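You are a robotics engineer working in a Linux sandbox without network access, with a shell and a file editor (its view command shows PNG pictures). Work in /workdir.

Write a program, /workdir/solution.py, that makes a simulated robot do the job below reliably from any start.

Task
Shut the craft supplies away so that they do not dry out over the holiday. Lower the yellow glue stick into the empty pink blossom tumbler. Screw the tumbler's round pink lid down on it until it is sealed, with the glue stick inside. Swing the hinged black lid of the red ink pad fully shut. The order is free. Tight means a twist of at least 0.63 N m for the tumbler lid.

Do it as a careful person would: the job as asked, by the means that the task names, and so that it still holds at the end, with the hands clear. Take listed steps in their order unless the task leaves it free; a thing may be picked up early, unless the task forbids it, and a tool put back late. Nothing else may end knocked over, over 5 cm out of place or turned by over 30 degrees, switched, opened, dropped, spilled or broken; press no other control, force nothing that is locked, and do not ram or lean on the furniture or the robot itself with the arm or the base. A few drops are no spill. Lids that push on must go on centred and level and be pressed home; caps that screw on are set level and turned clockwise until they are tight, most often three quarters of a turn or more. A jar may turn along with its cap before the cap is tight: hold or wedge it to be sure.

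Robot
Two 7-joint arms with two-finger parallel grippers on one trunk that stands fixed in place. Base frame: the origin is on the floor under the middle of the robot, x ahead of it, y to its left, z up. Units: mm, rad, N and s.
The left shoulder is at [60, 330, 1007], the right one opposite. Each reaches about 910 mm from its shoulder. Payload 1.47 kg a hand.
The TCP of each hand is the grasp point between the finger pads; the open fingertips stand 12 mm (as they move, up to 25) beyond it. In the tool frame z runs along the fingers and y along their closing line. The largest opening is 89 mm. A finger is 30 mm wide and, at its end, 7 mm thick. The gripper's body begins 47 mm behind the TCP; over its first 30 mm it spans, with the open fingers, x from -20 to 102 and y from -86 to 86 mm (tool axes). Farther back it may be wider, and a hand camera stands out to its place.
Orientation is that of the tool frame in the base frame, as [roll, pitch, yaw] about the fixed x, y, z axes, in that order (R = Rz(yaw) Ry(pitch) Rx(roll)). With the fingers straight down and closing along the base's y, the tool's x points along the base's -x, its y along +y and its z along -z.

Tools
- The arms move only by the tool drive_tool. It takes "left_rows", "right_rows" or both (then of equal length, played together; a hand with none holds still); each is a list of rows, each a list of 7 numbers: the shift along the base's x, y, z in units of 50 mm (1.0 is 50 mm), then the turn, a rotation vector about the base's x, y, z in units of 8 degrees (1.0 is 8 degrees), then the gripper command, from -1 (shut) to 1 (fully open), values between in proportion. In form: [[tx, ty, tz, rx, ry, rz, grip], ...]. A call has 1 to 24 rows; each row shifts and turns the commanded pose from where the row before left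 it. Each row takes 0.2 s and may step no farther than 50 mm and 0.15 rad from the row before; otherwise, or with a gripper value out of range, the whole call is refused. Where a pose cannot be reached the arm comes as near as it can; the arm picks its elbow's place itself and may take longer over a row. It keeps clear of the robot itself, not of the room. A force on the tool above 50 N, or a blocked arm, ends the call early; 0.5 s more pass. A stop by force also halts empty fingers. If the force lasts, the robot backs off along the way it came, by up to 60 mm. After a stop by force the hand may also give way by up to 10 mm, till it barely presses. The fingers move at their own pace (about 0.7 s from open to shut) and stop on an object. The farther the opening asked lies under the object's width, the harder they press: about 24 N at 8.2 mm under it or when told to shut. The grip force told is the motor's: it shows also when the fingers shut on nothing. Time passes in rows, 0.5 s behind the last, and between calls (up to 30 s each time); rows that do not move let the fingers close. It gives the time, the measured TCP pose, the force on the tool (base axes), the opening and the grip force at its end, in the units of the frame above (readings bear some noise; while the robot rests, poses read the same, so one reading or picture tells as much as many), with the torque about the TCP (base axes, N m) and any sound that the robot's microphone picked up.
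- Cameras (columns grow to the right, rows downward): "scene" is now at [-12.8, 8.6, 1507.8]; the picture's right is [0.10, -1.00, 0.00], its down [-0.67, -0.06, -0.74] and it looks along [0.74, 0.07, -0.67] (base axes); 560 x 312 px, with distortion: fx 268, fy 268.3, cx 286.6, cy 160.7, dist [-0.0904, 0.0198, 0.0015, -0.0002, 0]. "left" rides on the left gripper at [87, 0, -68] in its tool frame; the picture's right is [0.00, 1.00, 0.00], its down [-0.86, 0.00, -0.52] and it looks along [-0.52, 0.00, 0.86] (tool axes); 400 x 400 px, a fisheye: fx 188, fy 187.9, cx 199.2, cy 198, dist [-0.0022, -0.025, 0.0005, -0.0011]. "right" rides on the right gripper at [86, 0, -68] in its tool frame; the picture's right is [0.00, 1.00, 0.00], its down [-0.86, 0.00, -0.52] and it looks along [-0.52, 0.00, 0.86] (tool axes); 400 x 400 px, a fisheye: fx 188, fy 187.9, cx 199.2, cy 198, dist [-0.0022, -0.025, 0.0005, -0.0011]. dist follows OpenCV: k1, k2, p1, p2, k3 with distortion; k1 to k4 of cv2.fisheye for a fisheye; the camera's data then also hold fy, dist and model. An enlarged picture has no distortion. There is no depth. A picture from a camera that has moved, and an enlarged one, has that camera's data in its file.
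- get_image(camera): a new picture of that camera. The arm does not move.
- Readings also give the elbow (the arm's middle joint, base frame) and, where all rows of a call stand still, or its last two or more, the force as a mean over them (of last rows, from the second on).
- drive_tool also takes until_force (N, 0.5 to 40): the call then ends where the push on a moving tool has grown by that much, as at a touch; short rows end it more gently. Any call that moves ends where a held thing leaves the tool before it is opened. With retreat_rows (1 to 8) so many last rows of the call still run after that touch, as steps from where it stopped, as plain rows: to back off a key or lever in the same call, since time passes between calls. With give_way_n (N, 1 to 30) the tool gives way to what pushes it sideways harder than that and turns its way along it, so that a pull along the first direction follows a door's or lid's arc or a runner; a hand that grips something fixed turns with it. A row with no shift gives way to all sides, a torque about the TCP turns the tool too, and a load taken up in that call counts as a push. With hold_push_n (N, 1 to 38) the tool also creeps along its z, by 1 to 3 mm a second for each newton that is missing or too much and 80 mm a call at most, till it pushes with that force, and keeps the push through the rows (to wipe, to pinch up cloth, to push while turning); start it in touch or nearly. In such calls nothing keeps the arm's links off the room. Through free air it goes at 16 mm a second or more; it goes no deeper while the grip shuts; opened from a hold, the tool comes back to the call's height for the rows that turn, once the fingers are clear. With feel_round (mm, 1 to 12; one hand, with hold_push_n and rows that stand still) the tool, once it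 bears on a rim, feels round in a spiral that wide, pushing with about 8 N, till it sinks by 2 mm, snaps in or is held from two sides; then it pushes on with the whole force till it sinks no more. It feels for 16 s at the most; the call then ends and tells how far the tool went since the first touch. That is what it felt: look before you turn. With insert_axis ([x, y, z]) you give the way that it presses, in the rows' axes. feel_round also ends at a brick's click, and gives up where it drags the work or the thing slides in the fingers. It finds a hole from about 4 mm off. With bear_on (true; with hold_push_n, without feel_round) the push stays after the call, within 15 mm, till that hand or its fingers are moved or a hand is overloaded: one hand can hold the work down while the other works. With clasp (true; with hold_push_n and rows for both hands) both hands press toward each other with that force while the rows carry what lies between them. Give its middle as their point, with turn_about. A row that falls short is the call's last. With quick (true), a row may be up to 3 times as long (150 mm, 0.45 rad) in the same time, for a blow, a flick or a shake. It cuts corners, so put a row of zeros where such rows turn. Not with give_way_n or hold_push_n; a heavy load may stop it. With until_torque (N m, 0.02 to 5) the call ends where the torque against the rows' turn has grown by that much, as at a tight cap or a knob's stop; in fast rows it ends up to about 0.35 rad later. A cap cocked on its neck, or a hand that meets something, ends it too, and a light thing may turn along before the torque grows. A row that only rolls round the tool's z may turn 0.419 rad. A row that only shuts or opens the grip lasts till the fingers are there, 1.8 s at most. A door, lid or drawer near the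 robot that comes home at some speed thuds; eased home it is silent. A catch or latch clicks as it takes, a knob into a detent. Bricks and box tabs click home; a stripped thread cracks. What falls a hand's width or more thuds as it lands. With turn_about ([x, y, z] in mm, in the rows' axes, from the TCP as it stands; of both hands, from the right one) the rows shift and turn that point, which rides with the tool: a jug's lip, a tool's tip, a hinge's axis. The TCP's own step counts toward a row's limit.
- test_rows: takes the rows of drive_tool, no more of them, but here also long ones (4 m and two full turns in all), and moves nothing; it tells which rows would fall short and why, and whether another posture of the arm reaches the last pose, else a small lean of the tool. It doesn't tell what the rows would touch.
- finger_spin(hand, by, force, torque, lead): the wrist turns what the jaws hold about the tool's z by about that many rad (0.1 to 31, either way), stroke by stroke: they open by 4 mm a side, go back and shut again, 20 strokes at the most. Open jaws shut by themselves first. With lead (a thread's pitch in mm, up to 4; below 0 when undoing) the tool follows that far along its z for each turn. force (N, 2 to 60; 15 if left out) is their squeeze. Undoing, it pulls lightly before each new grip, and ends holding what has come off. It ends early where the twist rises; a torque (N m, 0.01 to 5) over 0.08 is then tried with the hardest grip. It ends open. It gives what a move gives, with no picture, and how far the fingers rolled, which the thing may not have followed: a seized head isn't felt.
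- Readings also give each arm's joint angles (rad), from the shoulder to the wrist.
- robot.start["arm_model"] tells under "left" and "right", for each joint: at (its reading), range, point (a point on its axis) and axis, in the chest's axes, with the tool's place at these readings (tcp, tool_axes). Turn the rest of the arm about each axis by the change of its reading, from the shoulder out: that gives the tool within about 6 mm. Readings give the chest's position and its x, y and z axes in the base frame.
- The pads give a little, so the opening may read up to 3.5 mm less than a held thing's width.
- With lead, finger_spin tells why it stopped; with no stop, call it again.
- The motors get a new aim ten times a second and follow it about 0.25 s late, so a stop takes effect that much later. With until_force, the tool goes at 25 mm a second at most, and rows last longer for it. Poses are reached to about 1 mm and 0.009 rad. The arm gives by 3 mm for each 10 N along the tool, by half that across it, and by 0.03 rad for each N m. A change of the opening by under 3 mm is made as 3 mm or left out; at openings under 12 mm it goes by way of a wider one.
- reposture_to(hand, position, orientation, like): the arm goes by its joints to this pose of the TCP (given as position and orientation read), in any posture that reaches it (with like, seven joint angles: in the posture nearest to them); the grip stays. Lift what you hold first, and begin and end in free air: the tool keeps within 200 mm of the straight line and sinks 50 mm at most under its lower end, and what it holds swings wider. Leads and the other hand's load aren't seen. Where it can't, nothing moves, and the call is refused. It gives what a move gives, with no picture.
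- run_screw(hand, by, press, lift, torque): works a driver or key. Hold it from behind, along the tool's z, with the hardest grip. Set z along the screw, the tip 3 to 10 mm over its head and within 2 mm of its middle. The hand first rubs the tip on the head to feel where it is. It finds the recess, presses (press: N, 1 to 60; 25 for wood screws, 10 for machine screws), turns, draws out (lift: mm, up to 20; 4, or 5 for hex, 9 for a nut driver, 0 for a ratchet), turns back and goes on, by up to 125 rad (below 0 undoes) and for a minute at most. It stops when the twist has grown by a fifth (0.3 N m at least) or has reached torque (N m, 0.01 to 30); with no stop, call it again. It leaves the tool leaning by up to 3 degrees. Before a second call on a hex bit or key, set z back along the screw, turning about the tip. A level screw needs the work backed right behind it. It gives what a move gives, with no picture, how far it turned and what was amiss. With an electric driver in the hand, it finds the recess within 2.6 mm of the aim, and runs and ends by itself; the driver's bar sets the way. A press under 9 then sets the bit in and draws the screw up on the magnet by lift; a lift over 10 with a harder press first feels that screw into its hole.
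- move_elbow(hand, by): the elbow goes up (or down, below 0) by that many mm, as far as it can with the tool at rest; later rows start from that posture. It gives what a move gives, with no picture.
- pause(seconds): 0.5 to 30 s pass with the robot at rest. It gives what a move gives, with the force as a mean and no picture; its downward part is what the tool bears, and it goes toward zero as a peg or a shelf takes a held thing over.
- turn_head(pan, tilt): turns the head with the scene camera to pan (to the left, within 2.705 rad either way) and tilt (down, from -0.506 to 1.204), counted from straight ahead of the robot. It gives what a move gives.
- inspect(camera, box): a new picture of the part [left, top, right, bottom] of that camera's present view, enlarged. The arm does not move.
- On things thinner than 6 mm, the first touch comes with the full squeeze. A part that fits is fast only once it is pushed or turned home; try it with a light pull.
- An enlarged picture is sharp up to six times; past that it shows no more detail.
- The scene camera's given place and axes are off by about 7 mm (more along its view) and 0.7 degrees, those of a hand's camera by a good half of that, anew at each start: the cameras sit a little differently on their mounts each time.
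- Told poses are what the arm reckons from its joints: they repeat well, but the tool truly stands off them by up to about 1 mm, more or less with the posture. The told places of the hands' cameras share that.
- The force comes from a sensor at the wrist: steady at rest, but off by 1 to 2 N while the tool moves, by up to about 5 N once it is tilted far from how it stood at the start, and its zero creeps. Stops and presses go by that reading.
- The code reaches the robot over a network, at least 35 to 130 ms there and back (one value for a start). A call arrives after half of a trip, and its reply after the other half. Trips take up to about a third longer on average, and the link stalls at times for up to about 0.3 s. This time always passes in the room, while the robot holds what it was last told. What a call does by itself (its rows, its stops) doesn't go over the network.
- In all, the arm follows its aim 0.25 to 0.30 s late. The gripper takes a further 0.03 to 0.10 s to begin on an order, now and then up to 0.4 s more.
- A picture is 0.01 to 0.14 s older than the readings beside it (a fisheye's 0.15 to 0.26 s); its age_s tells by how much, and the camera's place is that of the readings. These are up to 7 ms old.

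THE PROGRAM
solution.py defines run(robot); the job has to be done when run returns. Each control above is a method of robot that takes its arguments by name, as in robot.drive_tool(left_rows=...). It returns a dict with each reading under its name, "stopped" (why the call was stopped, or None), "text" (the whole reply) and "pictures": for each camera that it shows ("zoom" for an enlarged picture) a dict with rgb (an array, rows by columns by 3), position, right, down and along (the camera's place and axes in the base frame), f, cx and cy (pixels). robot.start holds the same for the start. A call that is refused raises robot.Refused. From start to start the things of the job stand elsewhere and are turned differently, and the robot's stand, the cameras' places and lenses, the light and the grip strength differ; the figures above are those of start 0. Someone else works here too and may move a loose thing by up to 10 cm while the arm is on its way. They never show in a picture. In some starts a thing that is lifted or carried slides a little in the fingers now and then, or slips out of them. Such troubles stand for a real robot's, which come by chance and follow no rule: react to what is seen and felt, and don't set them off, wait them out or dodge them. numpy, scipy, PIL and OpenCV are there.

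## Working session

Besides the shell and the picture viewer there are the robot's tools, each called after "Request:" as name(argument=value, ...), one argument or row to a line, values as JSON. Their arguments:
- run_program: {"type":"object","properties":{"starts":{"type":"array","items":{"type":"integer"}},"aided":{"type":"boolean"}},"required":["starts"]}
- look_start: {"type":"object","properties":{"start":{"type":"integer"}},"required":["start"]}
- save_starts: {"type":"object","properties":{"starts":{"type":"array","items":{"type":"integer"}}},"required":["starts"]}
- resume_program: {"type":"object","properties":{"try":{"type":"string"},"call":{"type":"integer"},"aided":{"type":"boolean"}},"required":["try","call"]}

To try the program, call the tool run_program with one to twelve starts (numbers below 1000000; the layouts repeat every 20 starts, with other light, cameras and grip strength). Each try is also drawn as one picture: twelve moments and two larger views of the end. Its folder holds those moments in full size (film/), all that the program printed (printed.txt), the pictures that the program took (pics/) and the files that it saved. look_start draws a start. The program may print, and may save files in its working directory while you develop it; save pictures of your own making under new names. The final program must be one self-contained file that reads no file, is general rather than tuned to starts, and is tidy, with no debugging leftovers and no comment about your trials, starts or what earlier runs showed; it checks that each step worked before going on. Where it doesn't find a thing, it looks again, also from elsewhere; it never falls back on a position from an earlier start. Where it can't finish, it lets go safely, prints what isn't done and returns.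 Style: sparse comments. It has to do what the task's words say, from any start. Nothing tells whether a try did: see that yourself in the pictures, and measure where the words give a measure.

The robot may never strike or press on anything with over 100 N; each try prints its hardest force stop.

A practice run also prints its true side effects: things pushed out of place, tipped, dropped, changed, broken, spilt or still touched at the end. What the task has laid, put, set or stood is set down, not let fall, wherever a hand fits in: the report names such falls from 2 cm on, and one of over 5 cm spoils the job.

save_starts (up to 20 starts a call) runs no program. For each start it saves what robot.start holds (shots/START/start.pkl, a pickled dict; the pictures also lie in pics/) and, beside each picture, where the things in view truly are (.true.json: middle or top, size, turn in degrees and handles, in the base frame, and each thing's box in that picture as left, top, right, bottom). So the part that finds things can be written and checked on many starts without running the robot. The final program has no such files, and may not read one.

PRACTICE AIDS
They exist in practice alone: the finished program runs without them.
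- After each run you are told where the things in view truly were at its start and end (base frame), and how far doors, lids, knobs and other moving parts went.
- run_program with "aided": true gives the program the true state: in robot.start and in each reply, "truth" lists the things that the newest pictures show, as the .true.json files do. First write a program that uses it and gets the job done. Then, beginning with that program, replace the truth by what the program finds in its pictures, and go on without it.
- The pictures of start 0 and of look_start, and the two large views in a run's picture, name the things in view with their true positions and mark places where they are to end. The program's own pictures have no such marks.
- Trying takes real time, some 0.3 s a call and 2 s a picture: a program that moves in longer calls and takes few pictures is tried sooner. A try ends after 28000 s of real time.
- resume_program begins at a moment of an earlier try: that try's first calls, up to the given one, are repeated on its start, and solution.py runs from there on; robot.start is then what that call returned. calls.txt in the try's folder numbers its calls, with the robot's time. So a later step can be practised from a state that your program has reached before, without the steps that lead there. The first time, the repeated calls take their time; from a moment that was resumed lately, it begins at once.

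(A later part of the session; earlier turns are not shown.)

View /workdir/runs/061_start3073/film.png

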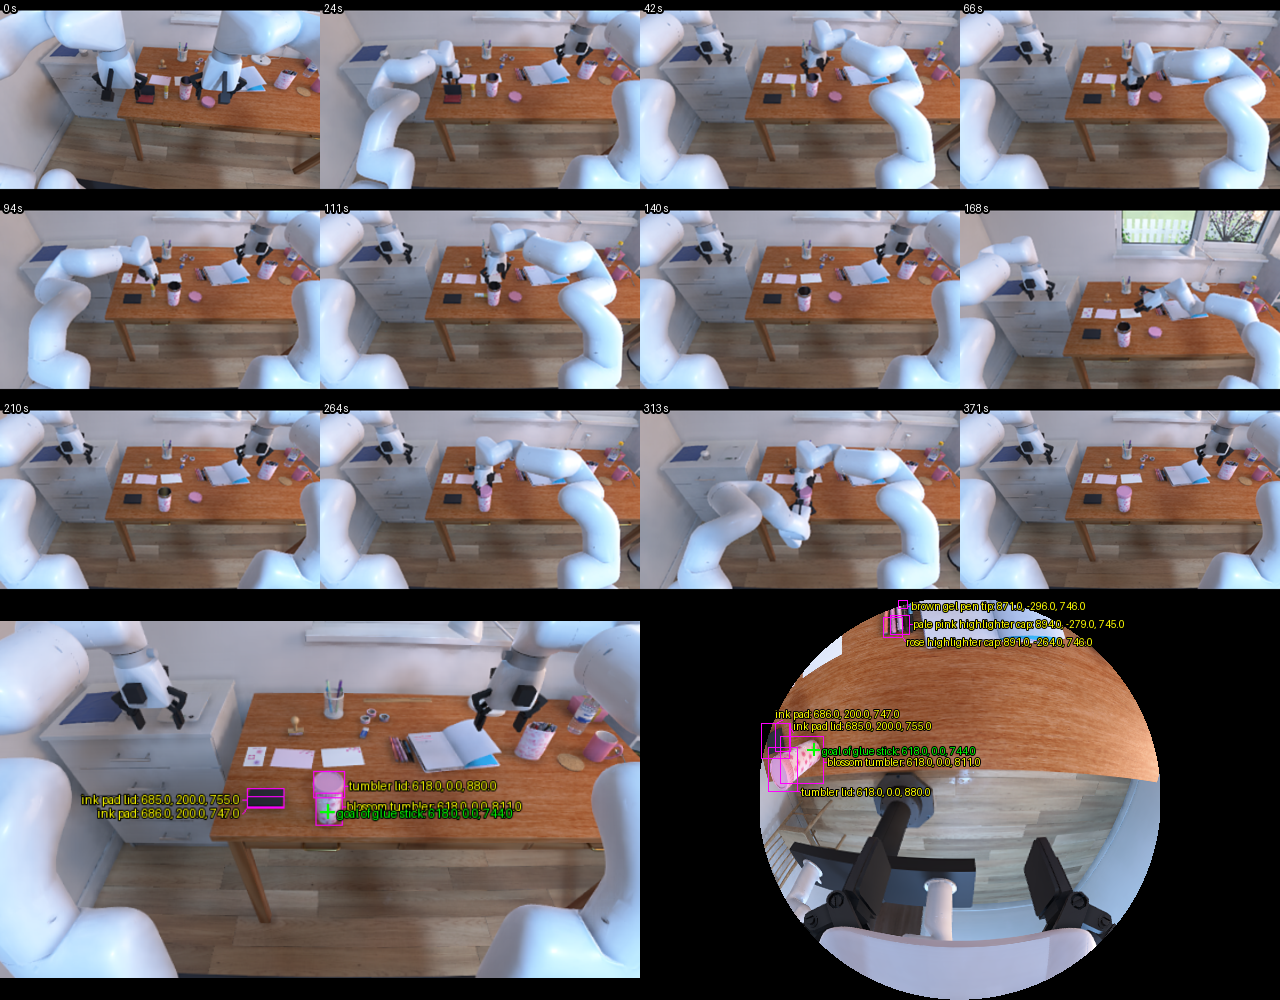

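Request:
run_program(
  starts=[3300,3321,3342,3363,3384,3405,3426,3447,3468,3489],
)

```text
start 3300: the program ran to its end; ended at 277 s after 154 calls; force stops 0; side effects: none; picture: runs/062_start3300/film.png
truly, at the start (base frame, mm): glue stick middle [770.0, 20.0, 788.0], turned -90.0 degrees; tumbler top [790.0, -100.0, 744.0], turned -90.0 degrees; blossom tumbler middle [790.0, -100.0, 811.0], turned -90.0 degrees; ink pad lid middle [784.0, 150.0, 784.0], turned to 100.6 degrees (shut 0.0, open 180.0)
truly, at the end (base frame, mm): glue stick middle [672.0, -89.0, 792.0], turned -81.0 degrees; tumbler top [673.0, -90.0, 744.0], turned -93.0 degrees; blossom tumbler middle [673.0, -90.0, 811.0], turned -93.0 degrees; ink pad lid middle [735.0, 149.0, 755.0], turned to -0.0 degrees (shut 0.0, open 180.0); tumbler lid middle [673.0, -90.0, 880.0], turned -82.0 degrees; ink pad middle [735.0, 149.0, 747.0], turned -90.0 degrees
truly, parts that move: ink pad lid turns from 0 (shut) to 180 (open) degrees: 100.6 at the start, -0 to 100.6 on the way, -0 at the end; left desk drawer slides from 0 (shut) to 330 (open) mm: 0 at the start, 0 to 0 on the way, 0 at the end; brown gel pen tip slides from 0 (shut) to 4 (open) mm: -0 at the start, -0 to -0 on the way, -0 at the end; brown gel pen clip turns from 0 (shut) to 12 (open) degrees: -0 at the start, -0 to -0 on the way, -0 at the end
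The lid took 339 degrees and 0.88 N m.
All done.

start 3321: the program ran to its end; ended at 324 s after 189 calls; force stops 0; side effects: none; picture: runs/062_start3321/film.png
truly, at the start (base frame, mm): glue stick middle [770.0, -30.0, 788.0], turned -90.0 degrees; tumbler top [790.0, -150.0, 744.0], turned -90.0 degrees; blossom tumbler middle [790.0, -150.0, 811.0], turned -90.0 degrees; ink pad lid middle [784.0, 100.0, 784.0], turned to 100.6 degrees (shut 0.0, open 180.0)
truly, at the end (base frame, mm): glue stick middle [670.0, -93.0, 792.0], turned -95.0 degrees; tumbler top [674.0, -91.0, 744.0], turned -92.0 degrees; blossom tumbler middle [674.0, -91.0, 811.0], turned -92.0 degrees; ink pad lid middle [735.0, 99.0, 755.0], turned to -0.0 degrees (shut 0.0, open 180.0); tumbler lid middle [674.0, -91.0, 880.0], turned -84.0 degrees
truly, parts that move: ink pad lid turns from 0 (shut) to 180 (open) degrees: 100.6 at the start, -0 to 100.6 on the way, -0 at the end; left desk drawer slides from 0 (shut) to 330 (open) mm: 0 at the start, 0 to 0 on the way, 0 at the end; kitchen scale tare button slides from 0 (shut) to 2 (open) mm: -0 at the start, -0 to -0 on the way, -0 at the end; brown gel pen tip slides from 0 (shut) to 4 (open) mm: -0 at the start, -0 to -0 on the way, -0 at the end; brown gel pen clip turns from 0 (shut) to 12 (open) degrees: -0 at the start, -0 to -0 on the way, -0 at the end
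stow_stick: the tumbler is not where it was seen
The lid took 339 degrees and 0.85 N m.
All done.

start 3342: the program ran to its end; ended at 264 s after 150 calls; force stops 0; side effects: none; picture: runs/062_start3342/film.png
truly, at the start (base frame, mm): glue stick middle [720.0, 120.0, 788.0], turned -90.0 degrees; tumbler top [740.0, 0.0, 744.0], turned -90.0 degrees; blossom tumbler middle [740.0, 0.0, 811.0], turned -90.0 degrees; ink pad lid middle [734.0, 250.0, 784.0], turned to 100.6 degrees (shut 0.0, open 180.0)
truly, at the end (base frame, mm): glue stick middle [630.0, 0.0, 792.0], turned -109.0 degrees; tumbler top [631.0, 0.0, 744.0], turned -89.0 degrees; blossom tumbler middle [631.0, 0.0, 811.0], turned -89.0 degrees; ink pad lid middle [685.0, 250.0, 755.0], turned to -0.0 degrees (shut 0.0, open 180.0); ink pad middle [686.0, 250.0, 747.0], turned -90.0 degrees; lilac puffy sticker middle [865.0, 308.0, 741.0], turned -90.0 degrees; rose puffy sticker middle [895.0, 332.0, 741.0], turned -90.0 degrees; tumbler lid middle [631.0, 0.0, 880.0], turned -77.0 degrees; brown gel pen tip middle [871.0, -246.0, 746.0], slid to -0.0 (shut 0.0, open 4.0); sticker sheet middle [900.0, 320.0, 740.0], turned -90.0 degrees
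truly, parts that move: ink pad lid turns from 0 (shut) to 180 (open) degrees: 100.6 at the start, -0 to 100.6 on the way, -0 at the end; left desk drawer slides from 0 (shut) to 330 (open) mm: 0 at the start, 0 to 0 on the way, 0 at the end; brown gel pen tip slides from 0 (shut) to 4 (open) mm: -0 at the start, -0 to -0 on the way, -0 at the end; brown gel pen clip turns from 0 (shut) to 12 (open) degrees: -0 at the start, -0 to -0 on the way, -0 at the end
stow_stick: the tumbler is not where it was seen
The lid took 338 degrees and 0.84 N m.
All done.

start 3363: the program ran to its end; ended at 229 s after 123 calls; force stops 0; side effects: none; picture: runs/062_start3363/film.png
truly, at the start (base frame, mm): glue stick middle [620.0, 70.0, 788.0], turned -90.0 degrees; tumbler top [640.0, -50.0, 744.0], turned -90.0 degrees; blossom tumbler middle [640.0, -50.0, 811.0], turned -90.0 degrees; ink pad lid middle [634.0, 200.0, 784.0], turned to 100.6 degrees (shut 0.0, open 180.0)
truly, at the end (base frame, mm): glue stick middle [643.0, -50.0, 792.0], turned -83.0 degrees; tumbler top [638.0, -48.0, 744.0], turned -93.0 degrees; blossom tumbler middle [638.0, -48.0, 811.0], turned -93.0 degrees; ink pad lid middle [584.0, 200.0, 755.0], turned to -0.0 degrees (shut 0.0, open 180.0); brown gel pen tip middle [771.0, -296.0, 746.0], slid to -0.0 (shut 0.0, open 4.0); ink pad middle [585.0, 200.0, 747.0], turned -90.0 degrees; pale pink highlighter cap middle [794.0, -279.0, 745.0], turned -82.0 degrees; blossom notebook middle [834.0, -396.0, 747.0], turned -81.0 degrees; raised right page middle [855.0, -527.0, 786.0], its own corners [[742.0, -483.0, 753.0], [764.0, -608.0, 802.0], [966.0, -577.0, 802.0], [948.0, -451.0, 753.0]], 96% lying open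; lilac puffy sticker middle [765.0, 258.0, 741.0], turned -90.0 degrees; rose highlighter cap middle [791.0, -264.0, 746.0], turned -83.0 degrees; rose puffy sticker middle [795.0, 282.0, 741.0], turned -90.0 degrees; tumbler lid middle [638.0, -48.0, 880.0], turned -79.0 degrees; coral felt pen cap middle [795.0, -245.0, 746.0], turned -87.0 degrees; blue wave pen middle [828.0, -299.0, 745.0], turned -84.0 degrees; sticker sheet middle [800.0, 270.0, 740.0], turned -90.0 degrees
truly, parts that move: ink pad lid turns from 0 (shut) to 180 (open) degrees: 100.6 at the start, -0 to 100.6 on the way, -0 at the end; notebook cover turns from 0 (shut) to 180 (open) degrees: 180 at the start, 180 to 180 on the way, 180 at the end; left desk drawer slides from 0 (shut) to 330 (open) mm: 0 at the start, 0 to 0 on the way, 0 at the end; brown gel pen tip slides from 0 (shut) to 4 (open) mm: -0 at the start, -0 to -0 on the way, -0 at the end; brown gel pen clip turns from 0 (shut) to 12 (open) degrees: -0 at the start, -0 to -0 on the way, -0 at the end
The lid took 339 degrees and 0.89 N m.
All done.

start 3384: the program ran to its end; ended at 330 s after 196 calls; force stops 0; side effects: none; picture: runs/062_start3384/film.png
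truly, at the start (base frame, mm): glue stick middle [720.0, -30.0, 788.0], turned -90.0 degrees; tumbler top [740.0, -150.0, 744.0], turned -90.0 degrees; blossom tumbler middle [740.0, -150.0, 811.0], turned -90.0 degrees; ink pad lid middle [734.0, 100.0, 784.0], turned to 100.6 degrees (shut 0.0, open 180.0)
truly, at the end (base frame, mm): glue stick middle [691.0, -151.0, 792.0], turned -149.0 degrees; tumbler top [691.0, -149.0, 744.0], turned -96.0 degrees; blossom tumbler middle [691.0, -149.0, 811.0], turned -96.0 degrees; ink pad lid middle [684.0, 100.0, 755.0], turned to -0.0 degrees (shut 0.0, open 180.0); tumbler lid middle [691.0, -149.0, 880.0], turned -93.0 degrees; brown gel pen tip middle [871.0, -396.0, 746.0], slid to -0.0 (shut 0.0, open 4.0); rose highlighter cap middle [891.0, -364.0, 746.0], turned -83.0 degrees; pale pink highlighter cap middle [894.0, -379.0, 745.0], turned -82.0 degrees; coral felt pen cap middle [895.0, -345.0, 746.0], turned -87.0 degrees
truly, parts that move: ink pad lid turns from 0 (shut) to 180 (open) degrees: 100.6 at the start, -0 to 100.6 on the way, -0 at the end; left desk drawer slides from 0 (shut) to 330 (open) mm: 0 at the start, 0 to 0 on the way, 0 at the end; brown gel pen tip slides from 0 (shut) to 4 (open) mm: -0 at the start, -0 to -0 on the way, -0 at the end; brown gel pen clip turns from 0 (shut) to 12 (open) degrees: -0 at the start, -0 to -0 on the way, -0 at the end
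shut_pad: the pad is not where it was seen
stow_stick: the hand does not bear the weight of the tumbler
stow_stick: the hand does not bear the weight of the tumbler
The lid took 339 degrees and 0.88 N m.
All done.

start 3405: the program ran to its end; ended at 246 s after 137 calls; force stops 0; side effects: none; picture: runs/062_start3405/film.png
truly, at the start (base frame, mm): glue stick middle [620.0, 20.0, 788.0], turned -90.0 degrees; tumbler top [640.0, -100.0, 744.0], turned -90.0 degrees; blossom tumbler middle [640.0, -100.0, 811.0], turned -90.0 degrees; ink pad lid middle [634.0, 150.0, 784.0], turned to 100.6 degrees (shut 0.0, open 180.0); ink pad middle [584.0, 150.0, 747.0], turned -90.0 degrees; tumbler lid middle [600.0, -250.0, 751.0], turned -90.0 degrees
truly, at the end (base frame, mm): glue stick middle [646.0, -105.0, 792.0], turned -107.0 degrees; tumbler top [640.0, -98.0, 744.0], turned -96.0 degrees; blossom tumbler middle [640.0, -98.0, 811.0], turned -96.0 degrees; ink pad lid middle [584.0, 150.0, 755.0], turned to -0.0 degrees (shut 0.0, open 180.0); tumbler lid middle [640.0, -98.0, 880.0], turned -85.0 degrees; brown gel pen tip middle [771.0, -346.0, 746.0], slid to -0.0 (shut 0.0, open 4.0); pale pink highlighter cap middle [794.0, -329.0, 745.0], turned -82.0 degrees; rose highlighter cap middle [791.0, -314.0, 746.0], turned -83.0 degrees; coral felt pen cap middle [795.0, -295.0, 746.0], turned -87.0 degrees; blue wave pen middle [828.0, -349.0, 745.0], turned -84.0 degrees; blossom notebook middle [834.0, -446.0, 747.0], turned -81.0 degrees; brown gel pen middle [830.0, -337.0, 745.0], turned -81.0 degrees; raised right page middle [855.0, -577.0, 786.0], its own corners [[742.0, -533.0, 753.0], [764.0, -658.0, 802.0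], [966.0, -627.0, 802.0], [948.0, -501.0, 753.0]], 96% lying open; lilac puffy sticker middle [765.0, 208.0, 741.0], turned -90.0 degrees; rose puffy sticker middle [795.0, 232.0, 741.0], turned -90.0 degrees; pale pink highlighter middle [850.0, -322.0, 745.0], turned -82.0 degrees
truly, parts that move: ink pad lid turns from 0 (shut) to 180 (open) degrees: 100.6 at the start, -0 to 100.6 on the way, -0 at the end; left desk drawer slides from 0 (shut) to 330 (open) mm: 0 at the start, 0 to 0 on the way, 0 at the end; brown gel pen tip slides from 0 (shut) to 4 (open) mm: -0 at the start, -0 to -0 on the way, -0 at the end; brown gel pen clip turns from 0 (shut) to 12 (open) degrees: -0 at the start, -0 to -0 on the way, -0 at the end; blue wave pen clip turns from 0 (shut) to 12 (open) degrees: -0 at the start, -0 to -0 on the way, -0 at the end
shut_pad: the pad is not where it was seen
The lid took 340 degrees and 0.86 N m.
All done.

start 3426: the program ran to its end; ended at 309 s after 173 calls; force stops 0; side effects: none; picture: runs/062_start3426/film.png
truly, at the start (base frame, mm): glue stick middle [670.0, 70.0, 788.0], turned -90.0 degrees; tumbler top [690.0, -50.0, 744.0], turned -90.0 degrees; blossom tumbler middle [690.0, -50.0, 811.0], turned -90.0 degrees; ink pad lid middle [684.0, 200.0, 784.0], turned to 100.6 degrees (shut 0.0, open 180.0); ink pad middle [634.0, 200.0, 747.0], turned -90.0 degrees
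truly, at the end (base frame, mm): glue stick middle [650.0, -31.0, 792.0], turned -172.0 degrees; tumbler top [645.0, -28.0, 744.0], turned -90.0 degrees; blossom tumbler middle [645.0, -28.0, 811.0], turned -90.0 degrees; ink pad lid middle [635.0, 199.0, 755.0], turned to -0.0 degrees (shut 0.0, open 180.0); ink pad middle [636.0, 199.0, 747.0], turned -90.0 degrees; brown gel pen tip middle [821.0, -296.0, 746.0], slid to -0.0 (shut 0.0, open 4.0); lilac puffy sticker middle [815.0, 258.0, 741.0], turned -90.0 degrees; pale pink highlighter cap middle [844.0, -279.0, 745.0], turned -82.0 degrees; tumbler lid middle [645.0, -28.0, 880.0], turned -77.0 degrees; rose highlighter cap middle [841.0, -264.0, 746.0], turned -83.0 degrees; rose puffy sticker middle [845.0, 282.0, 741.0], turned -90.0 degrees; blossom notebook middle [884.0, -396.0, 747.0], turned -81.0 degrees; raised right page middle [905.0, -527.0, 786.0], its own corners [[792.0, -483.0, 753.0], [814.0, -608.0, 802.0], [1016.0, -577.0, 802.0], [998.0, -451.0, 753.0]], 96% lying open; coral felt pen cap middle [845.0, -245.0, 746.0], turned -87.0 degrees; sticker sheet middle [850.0, 270.0, 740.0], turned -90.0 degrees; blue wave pen middle [878.0, -299.0, 745.0], turned -84.0 degrees
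truly, parts that move: ink pad lid turns from 0 (shut) to 180 (open) degrees: 100.6 at the start, -0 to 100.6 on the way, -0 at the end; left desk drawer slides from 0 (shut) to 330 (open) mm: 0 at the start, 0 to 0 on the way, 0 at the end; brown gel pen tip slides from 0 (shut) to 4 (open) mm: -0 at the start, -0 to -0 on the way, -0 at the end; brown gel pen clip turns from 0 (shut) to 12 (open) degrees: -0 at the start, -0 to -0 on the way, -0 at the end
stow_stick: the tumbler is not where it was seen
The lid took 339 degrees and 0.90 N m.
All done.

start 3447: the program ran to its end; ended at 227 s after 118 calls; force stops 0; side effects: none; picture: runs/062_start3447/film.png
truly, at the start (base frame, mm): glue stick middle [670.0, -30.0, 788.0], turned -90.0 degrees; tumbler top [690.0, -150.0, 744.0], turned -90.0 degrees; blossom tumbler middle [690.0, -150.0, 811.0], turned -90.0 degrees; ink pad lid middle [684.0, 100.0, 784.0], turned to 100.6 degrees (shut 0.0, open 180.0); ink pad middle [634.0, 100.0, 747.0], turned -90.0 degrees
truly, at the end (base frame, mm): glue stick middle [687.0, -149.0, 792.0], turned -146.0 degrees; tumbler top [690.0, -148.0, 744.0], turned -96.0 degrees; blossom tumbler middle [690.0, -148.0, 811.0], turned -96.0 degrees; ink pad lid middle [635.0, 99.0, 755.0], turned to -0.0 degrees (shut 0.0, open 180.0); tumbler lid middle [690.0, -148.0, 880.0], turned -85.0 degrees; brown gel pen tip middle [821.0, -396.0, 746.0], slid to -0.0 (shut 0.0, open 4.0); rose highlighter cap middle [841.0, -364.0, 746.0], turned -83.0 degrees; pale pink highlighter cap middle [844.0, -379.0, 745.0], turned -82.0 degrees; coral felt pen cap middle [845.0, -345.0, 746.0], turned -87.0 degrees; blue wave pen middle [878.0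, -399.0, 745.0], turned -84.0 degrees; brown gel pen middle [880.0, -387.0, 745.0], turned -81.0 degrees; blossom notebook middle [884.0, -496.0, 747.0], turned -81.0 degrees; rose highlighter middle [897.0, -357.0, 745.0], turned -83.0 degrees; pale pink highlighter middle [900.0, -371.0, 745.0], turned -82.0 degrees; brown gel pen clip middle [916.0, -385.0, 748.0], turned to -0.0 degrees (shut 0.0, open 12.0); coral felt pen middle [901.0, -342.0, 745.0], turned -87.0 degrees
truly, parts that move: ink pad lid turns from 0 (shut) to 180 (open) degrees: 100.6 at the start, -0 to 100.6 on the way, -0 at the end; blue wave pen clip turns from 0 (shut) to 12 (open) degrees: -0 at the start, -0 to -0 on the way, -0 at the end; left desk drawer slides from 0 (shut) to 330 (open) mm: 0 at the start, 0 to 0 on the way, 0 at the end; brown gel pen tip slides from 0 (shut) to 4 (open) mm: -0 at the start, -0 to -0 on the way, -0 at the end; brown gel pen clip turns from 0 (shut) to 12 (open) degrees: -0 at the start, -0 to -0 on the way, -0 at the end
The lid took 340 degrees and 0.89 N m.
All done.

start 3468: the program ran to its end; ended at 280 s after 156 calls; force stops 0; side effects: none; picture: runs/062_start3468/film.png
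truly, at the start (base frame, mm): glue stick middle [720.0, 170.0, 788.0], turned -90.0 degrees; tumbler top [740.0, 50.0, 744.0], turned -90.0 degrees; blossom tumbler middle [740.0, 50.0, 811.0], turned -90.0 degrees; ink pad lid middle [734.0, 300.0, 784.0], turned to 100.6 degrees (shut 0.0, open 180.0)
truly, at the end (base frame, mm): glue stick middle [626.0, 19.0, 792.0], turned -106.0 degrees; tumbler top [631.0, 16.0, 744.0], turned -90.0 degrees; blossom tumbler middle [631.0, 16.0, 811.0], turned -90.0 degrees; ink pad lid middle [686.0, 300.0, 755.0], turned to -0.0 degrees (shut 0.0, open 180.0); ink pad middle [686.0, 300.0, 747.0], turned -90.0 degrees; lilac puffy sticker middle [865.0, 358.0, 741.0], turned -90.0 degrees; tumbler lid middle [631.0, 16.0, 880.0], turned -78.0 degrees; rose puffy sticker middle [895.0, 382.0, 741.0], turned -90.0 degrees; sticker sheet middle [900.0, 370.0, 740.0], turned -90.0 degrees; raised right page middle [955.0, -427.0, 786.0], its own corners [[843.0, -383.0, 753.0], [864.0, -508.0, 802.0], [1066.0, -477.0, 802.0], [1048.0, -351.0, 753.0]], 96% lying open
truly, parts that move: ink pad lid turns from 0 (shut) to 180 (open) degrees: 100.6 at the start, -0 to 100.6 on the way, -0 at the end; left desk drawer slides from 0 (shut) to 330 (open) mm: 0 at the start, 0 to 0 on the way, 0 at the end; kitchen scale tare button slides from 0 (shut) to 2 (open) mm: -0 at the start, -0 to -0 on the way, -0 at the end; brown gel pen tip slides from 0 (shut) to 4 (open) mm: -0 at the start, -0 to -0 on the way, -0 at the end; brown gel pen clip turns from 0 (shut) to 12 (open) degrees: -0 at the start, -0 to -0 on the way, -0 at the end
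The lid took 338 degrees and 0.92 N m.
All done.

start 3489: the program ran to its end; ended at 244 s after 137 calls; force stops 0; side effects: none; picture: runs/062_start3489/film.png
truly, at the start (base frame, mm): glue stick middle [620.0, 70.0, 788.0], turned -90.0 degrees; tumbler top [640.0, -50.0, 744.0], turned -90.0 degrees; blossom tumbler middle [640.0, -50.0, 811.0], turned -90.0 degrees; ink pad lid middle [634.0, 200.0, 784.0], turned to 100.6 degrees (shut 0.0, open 180.0)
truly, at the end (base frame, mm): glue stick middle [579.0, -46.0, 792.0], turned -69.0 degrees; tumbler top [581.0, -47.0, 744.0], turned -95.0 degrees; blossom tumbler middle [581.0, -47.0, 811.0], turned -95.0 degrees; ink pad lid middle [584.0, 200.0, 755.0], turned to -0.0 degrees (shut 0.0, open 180.0); brown gel pen tip middle [771.0, -296.0, 746.0], slid to -0.0 (shut 0.0, open 4.0); ink pad middle [585.0, 200.0, 747.0], turned -90.0 degrees; pale pink highlighter cap middle [794.0, -279.0, 745.0], turned -82.0 degrees; lilac puffy sticker middle [765.0, 258.0, 741.0], turned -90.0 degrees; blossom notebook middle [834.0, -396.0, 747.0], turned -81.0 degrees; raised right page middle [855.0, -527.0, 786.0], its own corners [[742.0, -483.0, 753.0], [764.0, -608.0, 802.0], [966.0, -577.0, 802.0], [948.0, -451.0, 753.0]], 96% lying open; rose highlighter cap middle [791.0, -264.0, 746.0], turned -83.0 degrees; rose puffy sticker middle [795.0, 282.0, 741.0], turned -90.0 degrees; tumbler lid middle [581.0, -47.0, 880.0], turned -88.0 degrees; coral felt pen cap middle [795.0, -245.0, 746.0], turned -87.0 degrees; sticker sheet middle [800.0, 270.0, 740.0], turned -90.0 degrees; blue wave pen middle [828.0, -299.0, 745.0], turned -84.0 degrees
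truly, parts that move: ink pad lid turns from 0 (shut) to 180 (open) degrees: 100.6 at the start, -0 to 100.6 on the way, -0 at the end; notebook cover turns from 0 (shut) to 180 (open) degrees: 180 at the start, 180 to 180 on the way, 180 at the end; left desk drawer slides from 0 (shut) to 330 (open) mm: 0 at the start, 0 to 0 on the way, 0 at the end; brown gel pen tip slides from 0 (shut) to 4 (open) mm: -0 at the start, -0 to -0 on the way, -0 at the end; brown gel pen clip turns from 0 (shut) to 12 (open) degrees: -0 at the start, -0 to -0 on the way, -0 at the end
stow_stick: the tumbler is not where it was seen
The lid took 339 degrees and 0.85 N m.
All done.
```

View /workdir/runs/062_start3384/film.png

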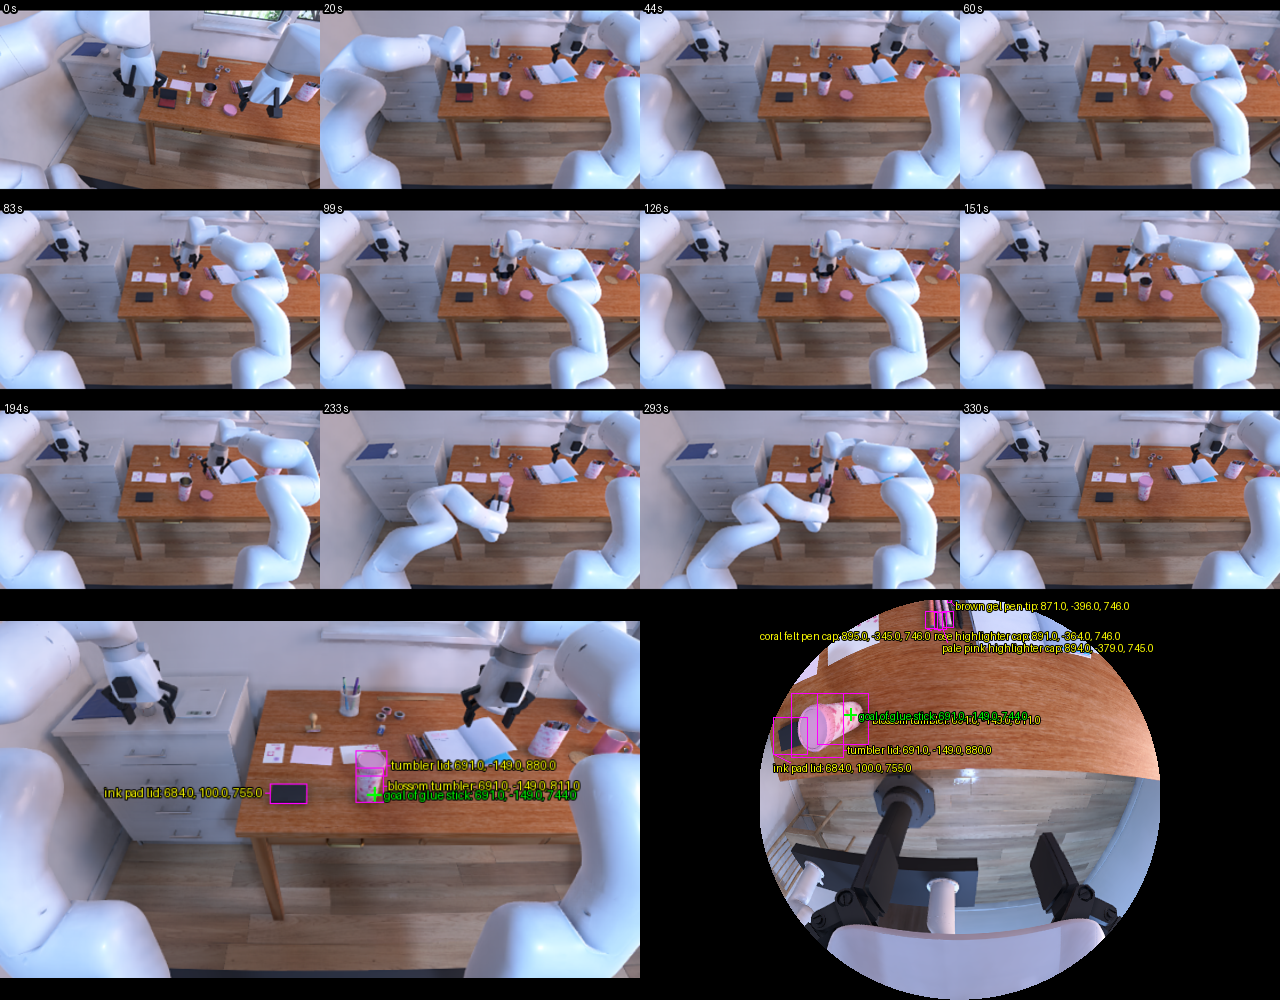

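```bash
cd /workdir && cmp solution.py runs/062_start3489/solution.py && cmp solution.py runs/061_start3010/solution.py && echo same; awk 'length>120' solution.py | wc -l; grep -nE 'open\(|truth|pickle|imwrite|\.save|start [0-9]|TODO|debug' solution.py; grep -n '#' solution.py; python -m pyflakes solution.py 2>&1 | head -3; cat runs/06[012]_*/printed.txt | grep -v 'lid took' | sort | uniq -c; grep -h 'lid took' runs/06[012]_*/printed.txt | awk '{print $7}' | sort -n | sed -n '1p;$p'
```

```text
same
0
22:# yaw: where the hand camera points; lean: fingertips tipped that way; roll: about the fingers.
94:# A level slice of a shape: its colours ('-' for none of them), its height over the desk,
95:# its points, the share of them that makes a full match, and what no match at all counts.
130:# Lowest level, highest level and radius of the cylinder that makes each round outline.
162:        # Overexposed pink shows only by its slight lack of green.
474:# What a hand holds: where it was seen, and the pose and opening that it was taken with.
480:# How near to a shoulder and how far from it each thing is handled well.
482:# How high each thing is carried to another place on the desk.
536:        # Jaws that come at a slant turn the stick as they shut.
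588:    # Seeing
649:        # From above, the cap of a lying stick also passes for a standing one.
705:    # Handling
769:        # The desk's front shows below its edge, so the patch reaches further towards the robot.
892:    # The ink pad
929:    # The glue stick
961:            # The hand turns nearer to the shoulder.
979:    # The lid
1000:        # Shutting centres the lid between the fingers, but not along their width.
1015:            # A lid that has slid in the fingers stops early, but then lifts the tumbler by its thread.
python3.13: No module named pyflakes
     23 All done.
      1 seal: the lid is not where it was seen
      5 shut_pad: the pad is not where it was seen
      1 stow_stick: stopped in row 5 (left hand): the held thing left the tool
      2 stow_stick: the hand does not bear the weight of the tumbler
      2 stow_stick: the stick is not where it was seen
      8 stow_stick: the tumbler is not where it was seen
      1 stow_stick: the views of the tumbler disagree
0.84
0.92
```

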